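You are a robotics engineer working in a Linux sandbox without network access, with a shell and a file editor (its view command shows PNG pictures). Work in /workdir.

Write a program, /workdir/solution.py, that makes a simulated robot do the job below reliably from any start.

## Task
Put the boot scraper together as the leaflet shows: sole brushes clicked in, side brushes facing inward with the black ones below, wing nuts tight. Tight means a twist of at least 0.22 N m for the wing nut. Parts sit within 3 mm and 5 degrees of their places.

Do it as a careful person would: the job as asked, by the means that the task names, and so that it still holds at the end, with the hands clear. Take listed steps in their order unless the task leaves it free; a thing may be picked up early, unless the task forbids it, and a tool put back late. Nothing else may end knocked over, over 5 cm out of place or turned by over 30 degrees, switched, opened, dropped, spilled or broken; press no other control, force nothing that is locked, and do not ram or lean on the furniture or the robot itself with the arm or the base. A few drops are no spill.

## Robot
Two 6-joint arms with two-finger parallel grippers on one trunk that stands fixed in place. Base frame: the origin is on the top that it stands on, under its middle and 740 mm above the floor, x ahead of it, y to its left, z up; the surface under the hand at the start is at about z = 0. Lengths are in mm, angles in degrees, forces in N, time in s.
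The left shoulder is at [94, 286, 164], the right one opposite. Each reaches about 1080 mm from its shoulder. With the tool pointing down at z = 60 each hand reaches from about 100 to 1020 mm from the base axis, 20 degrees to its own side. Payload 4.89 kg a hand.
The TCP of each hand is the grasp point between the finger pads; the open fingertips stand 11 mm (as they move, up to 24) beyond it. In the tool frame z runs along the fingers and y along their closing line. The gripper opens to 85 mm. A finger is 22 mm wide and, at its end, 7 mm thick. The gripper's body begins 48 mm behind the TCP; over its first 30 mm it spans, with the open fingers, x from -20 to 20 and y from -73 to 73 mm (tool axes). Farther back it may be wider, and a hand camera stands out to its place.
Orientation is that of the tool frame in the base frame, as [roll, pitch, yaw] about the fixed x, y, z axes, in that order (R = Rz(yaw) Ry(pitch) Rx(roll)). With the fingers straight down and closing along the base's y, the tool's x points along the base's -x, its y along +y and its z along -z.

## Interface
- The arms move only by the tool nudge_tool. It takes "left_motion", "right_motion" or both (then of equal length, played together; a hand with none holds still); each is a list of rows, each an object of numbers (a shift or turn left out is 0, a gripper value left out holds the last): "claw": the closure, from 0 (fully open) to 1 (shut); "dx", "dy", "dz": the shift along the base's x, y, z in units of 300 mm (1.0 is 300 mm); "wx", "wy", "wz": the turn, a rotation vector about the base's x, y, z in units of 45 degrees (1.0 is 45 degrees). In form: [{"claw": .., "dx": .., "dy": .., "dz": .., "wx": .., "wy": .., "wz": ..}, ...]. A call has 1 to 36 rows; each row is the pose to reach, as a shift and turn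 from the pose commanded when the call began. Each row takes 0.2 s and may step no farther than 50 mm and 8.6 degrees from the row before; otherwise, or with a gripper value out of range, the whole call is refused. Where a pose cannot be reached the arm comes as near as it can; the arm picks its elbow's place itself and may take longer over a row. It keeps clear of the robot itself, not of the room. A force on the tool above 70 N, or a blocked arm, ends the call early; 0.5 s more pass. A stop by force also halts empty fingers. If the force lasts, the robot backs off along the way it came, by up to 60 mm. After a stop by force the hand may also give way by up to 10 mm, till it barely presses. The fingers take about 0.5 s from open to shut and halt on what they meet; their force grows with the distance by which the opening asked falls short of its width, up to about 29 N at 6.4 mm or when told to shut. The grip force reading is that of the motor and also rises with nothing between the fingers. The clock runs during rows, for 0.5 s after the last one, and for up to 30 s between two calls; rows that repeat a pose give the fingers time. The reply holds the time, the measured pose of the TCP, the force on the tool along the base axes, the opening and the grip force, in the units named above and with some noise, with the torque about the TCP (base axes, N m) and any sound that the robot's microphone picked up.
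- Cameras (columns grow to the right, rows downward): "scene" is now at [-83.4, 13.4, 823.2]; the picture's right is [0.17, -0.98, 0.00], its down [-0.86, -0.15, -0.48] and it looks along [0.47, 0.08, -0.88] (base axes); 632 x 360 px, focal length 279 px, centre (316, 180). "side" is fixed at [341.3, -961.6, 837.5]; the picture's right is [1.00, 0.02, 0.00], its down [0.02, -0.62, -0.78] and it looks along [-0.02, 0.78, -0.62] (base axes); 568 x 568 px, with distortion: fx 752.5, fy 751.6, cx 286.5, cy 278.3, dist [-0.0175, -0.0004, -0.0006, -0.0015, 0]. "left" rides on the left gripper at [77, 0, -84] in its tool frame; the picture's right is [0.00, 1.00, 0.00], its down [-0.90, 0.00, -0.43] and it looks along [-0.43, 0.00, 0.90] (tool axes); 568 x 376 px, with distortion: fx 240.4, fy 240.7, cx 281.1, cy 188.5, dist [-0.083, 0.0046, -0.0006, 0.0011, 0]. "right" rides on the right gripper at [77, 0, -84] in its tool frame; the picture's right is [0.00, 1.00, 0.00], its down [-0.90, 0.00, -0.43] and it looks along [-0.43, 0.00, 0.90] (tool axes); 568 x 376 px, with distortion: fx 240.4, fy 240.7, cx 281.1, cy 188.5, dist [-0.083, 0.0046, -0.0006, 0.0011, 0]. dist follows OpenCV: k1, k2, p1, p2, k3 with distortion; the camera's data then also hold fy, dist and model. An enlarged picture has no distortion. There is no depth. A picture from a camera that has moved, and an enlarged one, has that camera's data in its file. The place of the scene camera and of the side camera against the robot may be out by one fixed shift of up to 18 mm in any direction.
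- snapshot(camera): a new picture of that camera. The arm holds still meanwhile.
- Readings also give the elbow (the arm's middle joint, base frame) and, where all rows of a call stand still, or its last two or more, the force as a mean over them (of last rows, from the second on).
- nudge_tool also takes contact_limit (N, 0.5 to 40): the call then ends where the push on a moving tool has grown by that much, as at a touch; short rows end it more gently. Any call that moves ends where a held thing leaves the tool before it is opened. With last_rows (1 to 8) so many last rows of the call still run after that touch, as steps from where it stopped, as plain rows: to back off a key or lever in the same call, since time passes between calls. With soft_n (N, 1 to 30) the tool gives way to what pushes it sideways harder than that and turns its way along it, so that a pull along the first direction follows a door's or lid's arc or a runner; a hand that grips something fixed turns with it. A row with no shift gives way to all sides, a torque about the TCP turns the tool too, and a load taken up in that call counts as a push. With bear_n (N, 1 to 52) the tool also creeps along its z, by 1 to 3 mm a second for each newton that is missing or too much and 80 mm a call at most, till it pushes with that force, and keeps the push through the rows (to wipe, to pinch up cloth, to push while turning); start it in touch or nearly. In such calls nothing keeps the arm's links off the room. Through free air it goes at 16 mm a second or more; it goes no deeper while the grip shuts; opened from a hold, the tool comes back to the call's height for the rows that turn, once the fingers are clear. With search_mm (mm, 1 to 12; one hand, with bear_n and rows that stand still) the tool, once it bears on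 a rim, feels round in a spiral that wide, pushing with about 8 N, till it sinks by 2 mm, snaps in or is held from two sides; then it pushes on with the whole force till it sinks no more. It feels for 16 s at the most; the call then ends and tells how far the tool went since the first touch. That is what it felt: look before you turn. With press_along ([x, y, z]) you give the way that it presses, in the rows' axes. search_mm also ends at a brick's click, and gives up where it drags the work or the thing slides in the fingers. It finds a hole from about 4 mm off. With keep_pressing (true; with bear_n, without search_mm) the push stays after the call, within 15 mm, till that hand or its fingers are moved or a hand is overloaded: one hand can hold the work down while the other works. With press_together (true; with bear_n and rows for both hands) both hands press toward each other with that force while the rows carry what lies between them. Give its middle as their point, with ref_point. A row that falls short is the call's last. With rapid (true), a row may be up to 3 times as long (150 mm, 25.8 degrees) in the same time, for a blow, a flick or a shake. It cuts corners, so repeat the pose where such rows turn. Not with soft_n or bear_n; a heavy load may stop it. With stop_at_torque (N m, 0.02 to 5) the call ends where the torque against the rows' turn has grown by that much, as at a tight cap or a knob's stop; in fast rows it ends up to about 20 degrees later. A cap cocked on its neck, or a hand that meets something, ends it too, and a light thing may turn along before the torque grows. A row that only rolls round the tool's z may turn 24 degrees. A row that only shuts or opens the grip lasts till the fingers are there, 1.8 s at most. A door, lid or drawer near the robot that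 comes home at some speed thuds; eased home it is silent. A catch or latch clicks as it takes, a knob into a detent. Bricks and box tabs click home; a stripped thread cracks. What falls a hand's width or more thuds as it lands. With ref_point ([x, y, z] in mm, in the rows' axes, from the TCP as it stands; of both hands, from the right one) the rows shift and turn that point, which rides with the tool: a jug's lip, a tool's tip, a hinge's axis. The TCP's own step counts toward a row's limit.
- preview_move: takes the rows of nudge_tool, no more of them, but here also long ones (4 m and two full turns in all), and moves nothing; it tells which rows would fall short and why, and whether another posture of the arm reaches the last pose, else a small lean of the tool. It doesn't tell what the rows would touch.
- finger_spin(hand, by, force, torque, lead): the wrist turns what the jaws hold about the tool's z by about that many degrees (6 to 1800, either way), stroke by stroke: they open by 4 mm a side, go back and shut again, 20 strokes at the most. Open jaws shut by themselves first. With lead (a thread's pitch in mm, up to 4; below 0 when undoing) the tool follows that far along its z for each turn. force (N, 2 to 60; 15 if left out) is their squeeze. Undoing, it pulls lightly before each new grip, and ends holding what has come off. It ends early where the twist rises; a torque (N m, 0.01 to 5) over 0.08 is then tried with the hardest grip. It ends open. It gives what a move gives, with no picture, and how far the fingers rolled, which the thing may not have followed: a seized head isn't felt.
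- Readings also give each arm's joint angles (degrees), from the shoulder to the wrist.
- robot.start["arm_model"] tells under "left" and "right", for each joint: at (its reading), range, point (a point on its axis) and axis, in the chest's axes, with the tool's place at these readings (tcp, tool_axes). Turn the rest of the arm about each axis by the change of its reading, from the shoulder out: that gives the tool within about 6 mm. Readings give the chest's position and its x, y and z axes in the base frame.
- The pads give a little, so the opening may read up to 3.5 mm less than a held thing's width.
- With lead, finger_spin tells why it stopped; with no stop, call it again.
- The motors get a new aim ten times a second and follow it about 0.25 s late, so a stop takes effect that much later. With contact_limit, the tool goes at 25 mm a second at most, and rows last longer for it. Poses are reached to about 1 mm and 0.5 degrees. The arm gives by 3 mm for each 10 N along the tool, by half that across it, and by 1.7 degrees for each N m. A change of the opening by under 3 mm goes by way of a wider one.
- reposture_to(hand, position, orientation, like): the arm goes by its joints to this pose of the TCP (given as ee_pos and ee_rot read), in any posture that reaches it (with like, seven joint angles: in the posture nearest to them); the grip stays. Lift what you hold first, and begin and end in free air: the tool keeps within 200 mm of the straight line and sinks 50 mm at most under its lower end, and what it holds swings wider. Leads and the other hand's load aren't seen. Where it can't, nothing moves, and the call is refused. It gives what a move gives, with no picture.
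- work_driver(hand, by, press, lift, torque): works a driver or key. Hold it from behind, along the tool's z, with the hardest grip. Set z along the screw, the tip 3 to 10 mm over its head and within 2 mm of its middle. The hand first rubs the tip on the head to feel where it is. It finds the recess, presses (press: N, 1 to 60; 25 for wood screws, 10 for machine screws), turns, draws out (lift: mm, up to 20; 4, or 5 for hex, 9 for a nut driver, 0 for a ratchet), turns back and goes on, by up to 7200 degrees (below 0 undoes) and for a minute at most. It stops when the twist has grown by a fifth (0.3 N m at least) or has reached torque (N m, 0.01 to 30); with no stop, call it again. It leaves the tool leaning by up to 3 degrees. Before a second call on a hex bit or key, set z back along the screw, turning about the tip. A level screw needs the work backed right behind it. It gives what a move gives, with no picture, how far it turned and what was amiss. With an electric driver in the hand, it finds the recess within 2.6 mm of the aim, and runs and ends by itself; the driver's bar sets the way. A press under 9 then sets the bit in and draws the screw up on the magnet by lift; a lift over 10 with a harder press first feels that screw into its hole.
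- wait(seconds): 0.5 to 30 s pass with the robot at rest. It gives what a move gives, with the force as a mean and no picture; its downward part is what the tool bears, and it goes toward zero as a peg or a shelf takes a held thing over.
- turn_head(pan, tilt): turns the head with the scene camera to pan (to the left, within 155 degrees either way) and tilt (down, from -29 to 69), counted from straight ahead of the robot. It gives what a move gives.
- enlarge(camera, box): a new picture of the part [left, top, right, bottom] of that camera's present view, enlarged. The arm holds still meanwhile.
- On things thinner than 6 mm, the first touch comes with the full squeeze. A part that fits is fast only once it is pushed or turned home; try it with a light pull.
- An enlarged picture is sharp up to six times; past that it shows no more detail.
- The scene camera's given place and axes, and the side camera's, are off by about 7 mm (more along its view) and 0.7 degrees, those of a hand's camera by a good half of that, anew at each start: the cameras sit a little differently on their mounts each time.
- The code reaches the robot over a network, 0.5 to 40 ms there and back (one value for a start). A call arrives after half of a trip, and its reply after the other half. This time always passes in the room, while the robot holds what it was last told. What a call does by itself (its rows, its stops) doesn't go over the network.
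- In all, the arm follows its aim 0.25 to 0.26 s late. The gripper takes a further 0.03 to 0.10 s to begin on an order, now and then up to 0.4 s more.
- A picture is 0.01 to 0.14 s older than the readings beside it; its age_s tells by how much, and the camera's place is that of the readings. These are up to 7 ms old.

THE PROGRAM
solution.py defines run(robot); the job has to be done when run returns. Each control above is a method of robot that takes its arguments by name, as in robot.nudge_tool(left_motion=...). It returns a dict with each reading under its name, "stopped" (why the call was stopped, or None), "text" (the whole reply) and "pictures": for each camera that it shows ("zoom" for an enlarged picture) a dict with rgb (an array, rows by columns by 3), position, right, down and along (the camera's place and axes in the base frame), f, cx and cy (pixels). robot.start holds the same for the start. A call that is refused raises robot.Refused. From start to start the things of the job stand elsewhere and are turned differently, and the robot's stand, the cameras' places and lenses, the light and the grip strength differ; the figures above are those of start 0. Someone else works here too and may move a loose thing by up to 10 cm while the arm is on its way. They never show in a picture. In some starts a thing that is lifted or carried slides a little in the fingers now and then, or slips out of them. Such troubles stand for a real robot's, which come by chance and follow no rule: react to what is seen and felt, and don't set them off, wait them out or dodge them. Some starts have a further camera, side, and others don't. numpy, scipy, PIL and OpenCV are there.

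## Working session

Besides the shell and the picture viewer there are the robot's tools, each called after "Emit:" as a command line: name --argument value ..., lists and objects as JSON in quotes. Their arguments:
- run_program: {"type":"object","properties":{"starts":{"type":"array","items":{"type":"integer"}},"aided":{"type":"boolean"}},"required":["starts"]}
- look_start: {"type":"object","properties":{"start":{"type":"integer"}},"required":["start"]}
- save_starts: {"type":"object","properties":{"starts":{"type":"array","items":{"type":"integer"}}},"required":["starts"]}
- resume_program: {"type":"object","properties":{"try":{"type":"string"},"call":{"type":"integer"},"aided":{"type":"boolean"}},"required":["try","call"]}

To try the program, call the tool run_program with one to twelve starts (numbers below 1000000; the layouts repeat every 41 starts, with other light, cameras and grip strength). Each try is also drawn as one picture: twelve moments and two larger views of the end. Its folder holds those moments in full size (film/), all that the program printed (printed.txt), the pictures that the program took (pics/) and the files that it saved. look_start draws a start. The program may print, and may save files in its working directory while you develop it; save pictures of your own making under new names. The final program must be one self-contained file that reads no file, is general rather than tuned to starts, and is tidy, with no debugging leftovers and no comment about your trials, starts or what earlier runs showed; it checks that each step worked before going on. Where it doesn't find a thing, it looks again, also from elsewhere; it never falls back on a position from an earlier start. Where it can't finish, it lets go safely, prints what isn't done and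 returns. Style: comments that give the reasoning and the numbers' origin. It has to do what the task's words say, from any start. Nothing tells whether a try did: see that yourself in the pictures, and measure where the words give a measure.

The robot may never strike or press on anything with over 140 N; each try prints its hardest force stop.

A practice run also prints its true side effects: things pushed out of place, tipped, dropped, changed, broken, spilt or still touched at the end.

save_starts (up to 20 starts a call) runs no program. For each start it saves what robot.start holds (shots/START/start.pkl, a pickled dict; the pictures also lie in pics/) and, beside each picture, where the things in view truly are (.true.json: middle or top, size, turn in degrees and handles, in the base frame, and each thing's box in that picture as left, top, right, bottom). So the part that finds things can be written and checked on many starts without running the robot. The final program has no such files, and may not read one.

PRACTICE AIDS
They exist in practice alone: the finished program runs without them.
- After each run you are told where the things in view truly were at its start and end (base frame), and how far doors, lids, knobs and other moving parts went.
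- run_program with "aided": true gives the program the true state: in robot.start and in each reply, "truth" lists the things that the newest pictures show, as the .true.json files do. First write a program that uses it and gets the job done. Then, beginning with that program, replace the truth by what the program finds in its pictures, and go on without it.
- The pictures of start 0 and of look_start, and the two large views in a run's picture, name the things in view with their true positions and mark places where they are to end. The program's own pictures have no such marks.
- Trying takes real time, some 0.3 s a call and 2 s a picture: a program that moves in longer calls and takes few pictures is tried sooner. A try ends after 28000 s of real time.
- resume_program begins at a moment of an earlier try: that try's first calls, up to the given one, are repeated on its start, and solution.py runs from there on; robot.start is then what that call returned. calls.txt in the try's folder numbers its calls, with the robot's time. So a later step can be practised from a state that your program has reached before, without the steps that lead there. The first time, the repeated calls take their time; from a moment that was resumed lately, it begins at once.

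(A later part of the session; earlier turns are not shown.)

View /workdir/v/a.png

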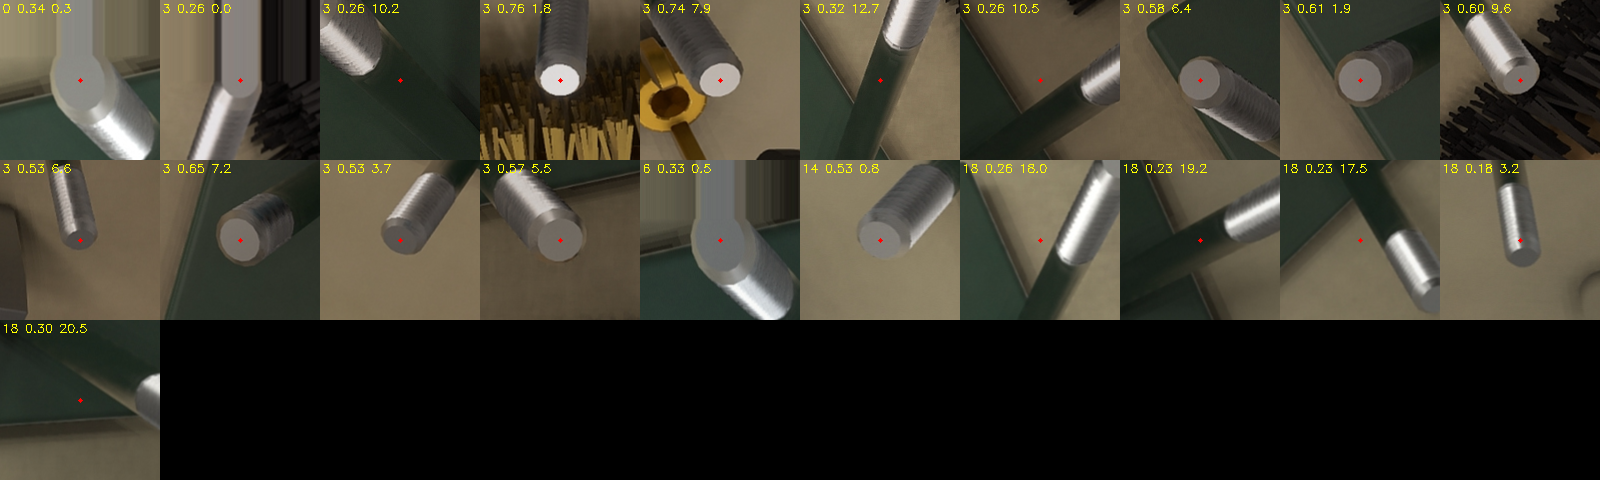

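```bash
cd /workdir; ls; ls src dev data; wc -l src/*; cat dev/build.sh; cat src/p0_head.py src/p1_geom.py src/p2_room.py
```

```text
data
dev
pics
runs
shots
solution.py
src
start0
v
data:
look0.pkl
look1.pkl
look12.pkl
look14.pkl
look16.pkl
look17.pkl
look18.pkl
look2.pkl
look3.pkl
look4.pkl
look5.pkl
look6.pkl
look7.pkl
look9.pkl

dev:
base0.py
base1.py
build.sh
cal.pkl
cal0.pkl
cal1.py
cal2.pkl
cal2.py
cal3.py
cal6.pkl
kin.py
main.py
sweep.py
t1.py
t2.py
t3.py
t4.py
t5.py
t6.py
t7.py
t8.py
tail_collect.py
util.py

src:
p0_head.py
p1_geom.py
p2_room.py
p3_picture.py
p4_hand.py
p5_things.py
p6_find.py
p7_fit.py
   17 src/p0_head.py
   67 src/p1_geom.py
  109 src/p2_room.py
  136 src/p3_picture.py
  222 src/p4_hand.py
   79 src/p5_things.py
  152 src/p6_find.py
   96 src/p7_fit.py
  878 total
#!/bin/bash
# usage: build.sh [tail.py]
cd /workdir/src; cat p[0-9]*.py > /workdir/dev/main.py
cp /workdir/dev/main.py /workdir/solution.py
if [ -n "$1" ]; then cat /workdir/dev/$1 >> /workdir/solution.py; fi
"""Puts the boot scraper together with two arms, seeing only through the hand cameras.

Lengths are in mm, angles in degrees, forces in N. A pose of a hand is six numbers: the TCP,
the tool's tilt from straight down (a rotation vector about x and y) and its yaw. At yaw 0 the
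fingers close along y and the hand camera is on the robot's side of them.
"""
import itertools
from dataclasses import dataclass, replace

import cv2
import numpy as np
from scipy import ndimage
from scipy.optimize import least_squares
from scipy.spatial.transform import Rotation

cv2.setNumThreads(1)


# ---------------------------------------------------------------- geometry

UP = np.array([0.0, 0.0, 1.0])
TOOL_DOWN = np.diag([-1.0, 1.0, -1.0])


class Trouble(Exception):
    """A step cannot be finished the way it was begun."""


def rotation(vector):
    return Rotation.from_rotvec(vector, degrees=True).as_matrix()


def rotation_vector(matrix):
    return Rotation.from_matrix(matrix).as_rotvec(degrees=True)


def about_z(angle):
    return rotation(np.multiply.outer(angle, UP))


def heading(angle):
    return np.stack([np.cos(np.radians(angle)), np.sin(np.radians(angle))], -1)


def wrap(angle, period=360.0):
    return (angle + period / 2) % period - period / 2


def norm(vectors):
    return np.linalg.norm(vectors, axis=-1)


def make_pose(xy, z, yaw, lean=0.0, roll=0.0):
    """lean turns the tool about its closing line (the wrist away from the camera), roll across."""
    tilt = lean * heading(yaw + 90) + roll * heading(yaw)
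    return np.array([xy[0], xy[1], z, tilt[0], tilt[1], yaw], float)


def at_height(pose, z):
    return np.r_[pose[:2], z, pose[3:]]


def tool_axes(pose):
    pose = np.asarray(pose, float)
    tilt = np.concatenate([pose[..., 3:5], np.zeros_like(pose[..., :1])], -1)
    return rotation(tilt) @ about_z(pose[..., 5]) @ TOOL_DOWN


def pose_from(position, axes):
    axis = np.cross(-UP, axes[:, 2])
    tilt = axis / max(norm(axis), 1e-9) * np.degrees(np.arctan2(norm(axis), -axes[2, 2]))
    level = rotation(-tilt) @ axes @ TOOL_DOWN
    return np.r_[position, tilt[:2], np.degrees(np.arctan2(level[1, 0], level[0, 0]))]


def from_tool(poses, points):
    """Points given in the tool frame, in the base frame, for each of the poses."""
    return np.asarray(poses)[..., None, :3] + points @ np.swapaxes(tool_axes(poses), -1, -2)


def stride(step):
    """Length of a change of pose; a row allows 50 mm or 8.6 degrees, so a degree counts 5.8."""
    return np.maximum(norm(step[..., :3]), 5.8 * norm(step[..., 3:]))


# ---------------------------------------------------------------- room and arms

def box(xy, yaw, length, width, top, wedge=False):
    """A box that stands on the table; a wedge rises along its length from nothing to its top."""
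    slope = heading(np.degrees(np.arctan2(top, length))) if wedge else (0, 0)
    return [xy[0], xy[1], *heading(yaw), length / 2, width / 2, top, *slope]


def box_distance(points, boxes):
    """Distance of each point from the nearest of the boxes."""
    x, y, cos, sin, half_length, half_width, top, run, rise = np.asarray(boxes, np.float32).T
    px, py, pz = np.moveaxis(np.asarray(points, np.float32), -1, 0)[..., None]
    along, across = (px - x) * cos + (py - y) * sin, (py - y) * cos - (px - x) * sin
    outside = np.sqrt(np.maximum(np.abs(along) - half_length, 0) ** 2 + np.maximum(pz - top, 0) ** 2
                      + np.maximum(np.abs(across) - half_width, 0) ** 2)
    return np.maximum(outside, pz * run - (along + half_length) * rise).min(-1)


def on_table(xy):
    return np.concatenate([xy, np.zeros_like(xy[..., :1])], -1)


def sphere_gap(centres, radii, others, other_radii):
    gaps = norm(centres[..., :, None, :] - others[..., None, :, :])
    return (gaps - radii[:, None] - other_radii).min((-1, -2))


def fingertip(width):
    """How far the tips stand beyond the TCP: they swing on 57 mm links, 11 mm when open."""
    return 11 + 57.15 * (np.sqrt(1 - ((width / 2 - 5.75) / 57.15) ** 2) - 0.766)


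# Camera, the box opposite it, body, knuckles and fingers as spheres in the tool frame (x, y, z, radius).
HAND_SPHERES = np.array([[82, 0, -107, 27], [-45, 0, -108, 30], [0, 0, -135, 45], [0, 0, -95, 45],
                         [0, -52, -85, 24], [0, 52, -85, 24], [0, -48, -42, 24], [0, 48, -42, 24],
                         [0, -28, 5, 20], [0, 28, 5, 20]], float)
CAMERA_AT = np.array([77.0, 0.0, -84.0])


class Linkage:
    """Where the links of one arm go for a pose of its hand, with the elbow up.

    The lengths are those of robot.start["arm_model"]. The forearm swings in a plane through the
    first axis; the upper arm and the tool lie 138 and 134 mm beside it, toward the other arm.
    """
    UPPER, FORE, WRIST, TOOL, ASIDE = 425.0, 392.0, 100.0, 242.0, 134.0

    def __init__(self, shoulder):
        self.shoulder = np.asarray(shoulder, float)
        self.inward = -np.sign(self.shoulder[1])

    def bearing(self, poses):
        """Direction of the arm's plane; the last joint stands at the hand's yaw less this."""
        wrist = (poses[..., :3] - self.TOOL * tool_axes(poses)[..., 2] - self.shoulder)[..., :2]
        aside = np.arcsin(np.minimum(self.ASIDE / norm(wrist), 1))
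        return np.degrees(np.arctan2(wrist[..., 1], wrist[..., 0]) - self.inward * aside)

    def unwound(self, poses):
        """The same poses, with the yaw counted the way the last joint gets there."""
        poses = np.array(poses, float)
        bearing = self.bearing(poses)
        poses[..., 5] = bearing + wrap(poses[..., 5] - bearing)
        return poses

    def spheres(self, poses):
        """Centres (pose by sphere), radii, and whether the arm can take each pose."""
        poses = np.atleast_2d(poses)
        axes = tool_axes(poses)
        tool = axes[:, :, 2]
        out = np.c_[heading(self.bearing(poses)), np.zeros(len(poses))]
        left = np.cross(UP, out)
        aside = self.inward * left
        wrist2 = poses[:, :3] - self.TOOL * tool
        link = np.cross(tool, left)
        link /= norm(link)[:, None]
        wrist1 = wrist2 - self.WRIST * link - self.ASIDE * aside
        reach = wrist1 - self.shoulder
        span = norm(reach)
        bend = (self.UPPER ** 2 + span ** 2 - self.FORE ** 2) / (2 * self.UPPER * span)
        rise = np.arctan2(reach[:, 2], (reach * out).sum(1)) + np.arccos(np.clip(bend, -1, 1))
        elbow = self.shoulder + self.UPPER * (np.cos(rise)[:, None] * out + np.outer(np.sin(rise), UP))
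        shoulder = self.shoulder + 0 * out

        def rod(start, end, radius, count):
            shares = np.linspace(0, 1, count)[:, None]
            return start[:, None] + shares * (end - start)[:, None], np.full(count, radius)

        # Radii of the housings, as seen beside lengths that are known.
        root = [rod(shoulder - 140 * UP, shoulder + 20 * UP, 64.0, 3),
                rod(shoulder + 50 * aside, shoulder + 150 * aside, 61.0, 3),
                rod(shoulder + 138 * aside, elbow + 138 * aside, 52.0, 10)]
        middle = [rod(elbow + 20 * aside, elbow + 147 * aside, 60.0, 3),
                  rod(elbow + 7 * aside, wrist1 + 7 * aside, 42.0, 10)]
        end = [rod(wrist1 - 13 * aside, wrist1 + 90 * aside, 44.0, 3),
               rod(wrist2 - 110 * link, wrist2, 44.0, 3),
               rod(wrist2 - 20 * tool, wrist2 + 60 * tool, 44.0, 3),
               (from_tool(poses, HAND_SPHERES[:, :3]), HAND_SPHERES[:, 3])]

        def joined(rods):
            return np.concatenate([c for c, _ in rods], 1), np.concatenate([r for _, r in rods])

        # The last joint ends at 175 degrees; the elbow's ends leave a span of 118 to 817 mm.
        spin = -(axes[:, :, 0] * link).sum(1)
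        able = ((spin > np.cos(np.radians(168))) & (span > 135) & (span < 805) & (rise < np.radians(175))
                & (norm((wrist2 - self.shoulder)[:, :2]) > self.ASIDE + 25)
                & (sphere_gap(*joined(end), *joined(root)) > 10))
        return (*joined(root + middle + end), able)
```

```bash
cd /workdir; cat src/p3_picture.py src/p4_hand.py
```

```text
# ---------------------------------------------------------------- pictures

class Camera:
    """What is learnt about a hand camera: how it sits off its given place, and its colour cast."""

    def __init__(self):
        self.mount = np.zeros(6)  # shift and turn, in the camera's own axes
        self.table_tint = None


class Picture:
    def __init__(self, data, camera):
        self.rgb = np.asarray(data["rgb"])
        self.camera = camera
        self.given_place = np.array(data["position"], float)
        self.given_axes = np.array([data["right"], data["down"], data["along"]], float).T
        self.focal = np.array([data["f"], data.get("fy") or data["f"]], float)
        self.centre = np.array([data["cx"], data["cy"]], float)
        self.distortion = np.array(data["dist"], float) if "dist" in data else np.zeros(5)
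        self.hidden = np.zeros(self.rgb.shape[:2], np.uint8)  # where the robot is in the way

    @property
    def place(self):
        return self.given_place + self.given_axes @ self.camera.mount[:3]

    @property
    def axes(self):
        return self.given_axes @ rotation(self.camera.mount[3:])

    def project(self, points):
        """Pixels of points; those behind or far beside the camera get a pixel far outside."""
        local = (np.asarray(points, float) - self.place) @ self.axes
        depth = np.maximum(local[..., 2], 1e-3)
        x, y = local[..., 0] / depth, local[..., 1] / depth
        k1, k2, p1, p2, _ = self.distortion
        r2 = np.minimum(x * x + y * y, 4.0)
        gain = 1 + k1 * r2 + k2 * r2 * r2
        pixels = np.stack([x * gain + 2 * p1 * x * y + p2 * (r2 + 2 * x * x),
                           y * gain + 2 * p2 * x * y + p1 * (r2 + 2 * y * y)], -1)
        return np.clip(pixels * self.focal + self.centre, -1e4, 1e4)

    def shows(self, points):
        column, row = np.moveaxis(np.round(self.project(points)).astype(int), -1, 0)
        rows, columns = self.hidden.shape
        inside = (column > 1) & (column < columns - 2) & (row > 1) & (row < rows - 2)
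        return inside & (self.hidden[np.clip(row, 0, rows - 1), np.clip(column, 0, columns - 1)] == 0)

    def pixel_size(self, point):
        return ((point - self.place) @ self.axes[:, 2]) / self.focal[0]

    def rays(self, pixels):
        lens = np.array([[self.focal[0], 0, self.centre[0]], [0, self.focal[1], self.centre[1]], [0, 0, 1]])
        flat = cv2.undistortPoints(np.reshape(pixels, (-1, 1, 2)).astype(float), lens, self.distortion)[:, 0]
        rays = np.c_[flat, np.ones(len(flat))] @ self.axes.T
        return (rays / norm(rays)[:, None]).reshape(*np.shape(pixels)[:-1], 3)

    def hide_spheres(self, centres, radii):
        rows, columns = self.hidden.shape
        coarse = np.stack(np.meshgrid(np.linspace(0, columns, 72), np.linspace(0, rows, 48)), -1)
        views = centres - self.place
        hit = self.rays(coarse) @ views.T > np.sqrt(np.maximum(norm(views) ** 2 - radii ** 2, 1))
        self.hidden |= cv2.resize(hit.any(-1).astype(np.uint8), (columns, rows))

    def hide(self, corners):
        cv2.fillConvexPoly(self.hidden, cv2.convexHull(self.project(corners).astype(np.int32)), 1)

    def sample(self, points, blur=0.0):
        """Colours at a grid of points, smoothed over so many pixels."""
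        image = self.rgb.astype(np.float32)
        if blur > 0.3:
            image = cv2.GaussianBlur(image, (0, 0), blur)
        return cv2.remap(image, self.project(points).astype(np.float32), None, cv2.INTER_LINEAR,
                         borderMode=cv2.BORDER_REPLICATE)


def tints(rgb):
    """Red and blue against green, and green itself, as logarithms: shade changes only the last."""
    log = np.log(np.asarray(rgb, np.float32) + 2)
    return np.stack([log[..., 0] - log[..., 1], log[..., 2] - log[..., 1], log[..., 1]], -1)


def learn_table_tint(picture):
    """Table and paper are the two big smooth surfaces in view, and the table is the yellower."""
    tint = tints(cv2.GaussianBlur(picture.rgb.astype(np.float32), (0, 0), 1.5))
    slope = np.hypot(*np.gradient(tint[..., 2]))
    smooth = tint[(cv2.blur(slope, (7, 7)) < 0.008) & (tint[..., 2] > np.log(40))]
    counts, reds, blues = np.histogram2d(smooth[:, 0], smooth[:, 1], 120, [[-0.6, 0.6]] * 2)
    counts = ndimage.gaussian_filter(counts, 1.5)
    peaks = np.argwhere((counts == ndimage.maximum_filter(counts, 7)) & (counts > 0.4 * counts.max()))
    red, blue = peaks[np.argmin(peaks[:, 1])]
    near = smooth[norm(smooth[:, :2] - [reds[red] + 0.005, blues[blue] + 0.005]) < 0.04]
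    picture.camera.table_tint = np.median(near, 0)


class Plan:
    """The table seen from straight above at one height, pieced together from pictures.

    Columns run along x and rows along y. Each cell comes from the picture that sees it most
    steeply and sharply, and holds its tints less those of the bare table. bare tells where any of
    the pictures shows table, which leaves only the footprints of things.
    """

    def __init__(self, pictures, low, high, z, cell):
        self.low, self.cell = np.asarray(low, float), cell
        self.xy = np.stack(np.meshgrid(np.arange(low[0], high[0], cell), np.arange(low[1], high[1], cell)), -1)
        points = on_table(self.xy) + z * UP
        self.tint = np.zeros(points.shape, np.float32)
        self.bare = np.zeros(points.shape[:2], bool)
        best = np.zeros(points.shape[:2])
        for picture in pictures:
            rays, shown = picture.place - points, picture.shows(points)
            worth = shown * (rays[..., 2] / norm(rays)) ** 3 * picture.focal[0] / rays[..., 2]
            tint = tints(picture.sample(points, max(0.5 * cell * worth.max(), 0.7))) - picture.camera.table_tint
            better = worth > best
            self.tint[better], best[better] = tint[better], worth[better]
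            self.bare |= shown & (norm(tint[..., :2]) < 0.055) & (tint[..., 2] > -1.2)
        self.seen = best > 0

    def patches(self, mask, narrowest, least_area):
        """The cells' places for each connected patch of a mask, without thin bits and small ones."""
        square = np.ones((int(narrowest / self.cell) | 1,) * 2, np.uint8)
        mask = cv2.morphologyEx(mask.astype(np.uint8), cv2.MORPH_OPEN, square)
        count, labels, stats, _ = cv2.connectedComponentsWithStats(mask)
        return [self.xy[labels == i] for i in range(1, count)
                if stats[i, cv2.CC_STAT_AREA] * self.cell ** 2 > least_area]


def table_corner(pictures):
    """The far and the left edge of the table, as far as the pictures show bare table."""
    plan = Plan(pictures, (0, -700), (1100, 1200), 0, 4.0)
    patches = plan.patches(plan.bare, 20, 8000)
    if not patches:
        raise Trouble("the table is not in view")
    return np.percentile(np.concatenate(patches), 99.7, axis=0)


# ---------------------------------------------------------------- hands

TRAVEL_Z = 190.0  # TCP height at which any held part clears the studs with room to spare
MARGIN = 14.0  # kept between an arm and the room; long rows stray by up to 8 mm
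SIGHT = 13.0  # the middle of the view that the fingers leave free lies this far off the tool's z
NOTHING = np.zeros((0, 4))


def finger_points(width):
    """Outline of the two fingers in the tool frame: 22 mm wide, 7 mm thick at the tip."""
    rings = [(0, 11, 7), (6, 11, 12.5), (20, 11, 13.5), (33, 12, 17), (42, 14, 32), (62, 20, 36)]
    return np.array([[[x * half, side * min(width / 2 + y * thick, 73), fingertip(width) - back]
                      for back, half, thick in rings for x in (-1, 0, 1) for y in (0, 1)]
                     for side in (-1, 1)])


class Hand:
    """One arm: its readings, its motions and its camera."""

    def __init__(self, robot, side, room):
        self.robot, self.side, self.room = robot, side, room
        start = robot.start
        self.arm = Linkage(np.add(start["arm_model"][side]["point"][0], start["chest position"]))
        self.camera = Camera()
        self.other = None
        self.load = NOTHING  # what it holds, as spheres in the tool frame
        self.heard = ""
        self.read(start)
        self.first_pose = self.pose
        self.aim = self.pose  # the pose commanded, from which rows are counted
        self.parked = False

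    def read(self, reply):
        self.reply = reply
        axes = Rotation.from_euler("xyz", reply[self.side + "_ee_rot"], degrees=True).as_matrix()
        self.pose = self.arm.unwound(pose_from(reply[self.side + "_ee_pos"], axes))
        self.force = np.array(reply[self.side + "_wrist_force"], float)
        self.moment = np.array(reply[self.side + "_moment"], float)
        self.width = reply[self.side + "_gripper_width"]
        self.heard += " ".join(line for line in reply["text"].splitlines() if line.startswith("heard"))

    # -- single calls

    def follow(self, poses, width=None, **options):
        """One call through the poses. Returns whether it ran to its end."""
        poses = np.atleast_2d(poses)
        shifts = (poses[:, :3] - self.aim[:3]) / 300
        turns = rotation_vector(tool_axes(poses) @ tool_axes(self.aim).T) / 45
        rows = [dict(zip(("dx", "dy", "dz", "wx", "wy", "wz"), row.tolist())) for row in np.c_[shifts, turns]]
        if width is not None:
            rows[0]["claw"] = float(1 - width / 85)
        self.read(self.robot.nudge_tool(**{self.side + "_motion": rows}, **options))
        self.parked = False
        stopped = bool(self.reply["stopped"])
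        led_by_force = "bear_n" in options or "soft_n" in options
        fell_short = stride(self.pose - self.arm.unwound(poses[-1])) > 25
        self.aim = self.pose if stopped or led_by_force or fell_short else self.arm.unwound(poses[-1])
        return not (stopped or (fell_short and not led_by_force))

    def hold(self, rows=1, width=None, **options):
        return self.follow([self.aim] * rows, width, **options)

    def line(self, goal, width=None, step=45.0, ease=False, **options):
        """A straight move. The arm strays the more the longer its last rows, so ease shortens them."""
        start = self.aim
        length = stride(goal - start)
        rests, last = [0.0], 1.0 if ease else step
        while rests[-1] + last < length:
            rests.append(rests[-1] + last)
            last = min(1.5 * last, step)
        poses = [goal + (start - goal) * rest / max(length, 1e-9) for rest in reversed(rests)]
        # 20 rows turn by less than half a turn, beyond which a rotation vector is ambiguous.
        return all(self.follow(poses[i:i + 20], width, **options) for i in range(0, len(poses), 20))

    def settle(self, goal, tolerance=0.55, width=None):
        """Moves to a pose close by and corrects by the readings; the aim has steps of 1 mm, 0.5 deg."""
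        goal = self.arm.unwound(goal)
        if not self.line(goal, width, ease=True):
            raise Trouble("the hand met something")
        for _ in range(10):
            error = goal - self.pose
            sideways = (error[:3] @ tool_axes(goal))[:2]
            if max(np.abs(sideways).max(), abs(error[2]) / 2, np.abs(error[3:]).max() * 1.75) < tolerance:
                break
            self.follow(self.aim + 0.7 * error)

    def rise(self, z=TRAVEL_Z):
        """Straight up, slowly at first, since the fingers may be between things."""
        start = self.aim
        heights = start[2] + np.cumsum(np.minimum(2 * 1.25 ** np.arange(35), 45))
        if z > start[2]:
            self.follow([at_height(start, h) for h in heights[heights < z]] + [at_height(start, z)])

    # -- free ways

    def room_left(self, poses, load=None, boxes=None, other=None):
        """Least gap between this arm and everything else at each pose that it can take."""
        load = self.load if load is None else load
        centres, radii, able = self.arm.spheres(poses)
        centres = np.concatenate([centres, from_tool(np.atleast_2d(poses), load[:, :3])], 1)[:, 6:]
        radii = np.r_[radii, load[:, 3]][6:]
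        gaps = (box_distance(centres, self.room.boxes() if boxes is None else boxes) - radii).min(1)
        others, other_radii, _ = self.other.arm.spheres(self.other.park_pose() if other is None else other)
        gaps = np.minimum(gaps, sphere_gap(centres, radii, others, other_radii) - 10)
        return np.where(able, gaps, -np.inf)

    def park_pose(self):
        """High above its own shoulder, where the other arm passes underneath."""
        return make_pose(self.arm.shoulder[:2] + [250, 100 * self.arm.inward], 620, 0)

    def route(self, start, goal, load=None, other=None):
        """Corners of the shortest clear way among a straight one and those over a grid of points."""
        start, goal = self.arm.unwound(start), self.arm.unwound(goal)
        boxes = self.room.boxes()
        ends = np.array([start, goal])
        tight = np.maximum(self.room_left(ends, load, boxes, other), -15) - 3
        known = {}

        def clear(a, b):
            key = (a.tobytes(), b.tobytes())
            if key not in known:
                poses = np.linspace(a, b, int(stride(b - a) / 20) + 2)[1:]
                # Near an end that lies closer to something, the margin grows from what is there.
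                needed = np.minimum(MARGIN, (tight + 0.1 * stride(poses[:, None] - ends)).min(1))
                known[key] = (self.room_left(poses, load, boxes, other) >= needed).all()
            return known[key]

        ways = [[start, goal]]
        for z in (270, 350, 450):
            above, over = at_height(start, max(z, start[2])), at_height(goal, max(z, goal[2]))
            ways += [[start, above, goal], [start, over, goal], [start, above, over, goal]]
            for reach, angle in itertools.product((330, 470), (-30, 0, 25, 50)):
                xy = self.arm.shoulder[:2] + reach * heading(angle * self.arm.inward)
                leave, arrive = np.r_[xy, z, start[3:]], np.r_[xy, z, goal[3:]]
                ways += [[start, (leave + arrive) / 2, goal], [start, leave, arrive, goal],
                         [start, above, leave, arrive, over, goal]]
        for way in sorted(ways, key=lambda way: (stride(np.diff(way, axis=0)) + 150).sum()):
            if all(clear(a, b) for a, b in zip(way, way[1:])):
                return way[1:]
        return None

    def travel(self, goal, width=None):
        """Goes to a pose in free air by a clear way, the other arm having made room."""
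        self.other.park()
        self._travel(goal, width, self.other.pose)

    def park(self):
        if not self.parked:
            self._travel(self.park_pose(), None, self.other.pose)
            self.parked = True

    def _travel(self, goal, width, other):
        way = self.route(self.aim, goal, other=other)
        if way is None:
            raise Trouble(f"no clear way for the {self.side} arm")
        for corner in way:
            if (stride(corner - self.aim) > 0.5 or width is not None) and not self.line(corner, width):
                raise Trouble(f"the {self.side} arm was held up on its way")
            width = None

    def first_clear(self, poses, costs):
        """The cheapest of some poses in free air at which the arm is clear, or None."""
        order = np.argsort(costs)
        for chunk in np.array_split(order, len(order) // 60 + 1):
            clear = chunk[self.room_left(poses[chunk]) >= MARGIN + 4]
            if len(clear):
                return clear[0]
        return None

    def viewpoint(self, target, distance, lowest=TRAVEL_Z):
        """A pose from which the camera sees a point from as nearly above as the room allows.

        Returns the pose and by how many degrees the view is off the vertical, or None.
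        """
        ways = np.array(list(itertools.product(range(-180, 180, 20), (-24, -12, 0, 12, 24), range(-36, 37, 12))))
        poses = np.array([make_pose((0, 0), 0, yaw, SIGHT + lean, roll) for yaw, lean, roll in ways])
        sight = np.array([-np.sin(np.radians(SIGHT)), 0, np.cos(np.radians(SIGHT))])
        poses[:, :3] = target - tool_axes(poses) @ (CAMERA_AT + distance * sight)
        poses[:, 2] = np.maximum(poses[:, 2], lowest)
        poses = self.arm.unwound(poses)
        slant = norm(ways[:, 1:])
        best = self.first_clear(poses, slant + 0.1 * np.abs(poses[:, 5] - self.pose[5]))
        return None if best is None else (poses[best], slant[best])

    # -- pictures

    def picture_from(self, data, pose=None):
        """A picture with the places marked in which the arms and the own fingers hide the table."""
        pose = self.pose if pose is None else pose
        picture = Picture(data, self.camera)
        centres, radii, _ = self.arm.spheres(pose)
        picture.hide_spheres(centres[0, :-13], radii[:-13] + 12)  # the last 13 are the hand itself
        centres, radii, _ = self.other.arm.spheres(self.other.pose)
        picture.hide_spheres(centres[0], radii + 12)
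        for finger in from_tool(pose, finger_points(self.width).reshape(-1, 3)).reshape(2, -1, 6, 3):
            for lower, upper in zip(finger, finger[1:]):
                picture.hide(np.r_[lower, upper])
        return picture

    def view(self, pose):
        """What the camera would take in at a pose, as a picture whose colours mean nothing."""
        data = self.robot.start["pictures"][self.side]
        turn = tool_axes(pose) @ tool_axes(self.first_pose).T
        moved = {axis: turn @ data[axis] for axis in ("right", "down", "along")}
        moved["position"] = pose[:3] + turn @ (data["position"] - self.first_pose[:3])
        return self.picture_from({**data, **moved}, pose)

    def snapshot(self):
        return self.picture_from(self.robot.snapshot(camera=self.side)["pictures"][self.side])

    def zoom(self, points):
        """An enlarged picture that takes in the points, as far as they lie in the camera's view."""
        view = self.view(self.pose)
        size = np.array(view.rgb.shape[1::-1], float)
        pixels = np.clip(view.project(np.reshape(points, (-1, 3))), 0, size)
        low, high = pixels.min(0), pixels.max(0)
        extent = np.minimum(np.maximum(high - low, size / 6), size)  # sharp up to six times
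        low = np.clip((low + high - extent) / 2, 0, size - extent)
        frame = [int(value) for value in np.r_[low, low + extent]]
        return self.picture_from(self.robot.enlarge(camera=self.side, box=frame)["pictures"]["zoom"])
```

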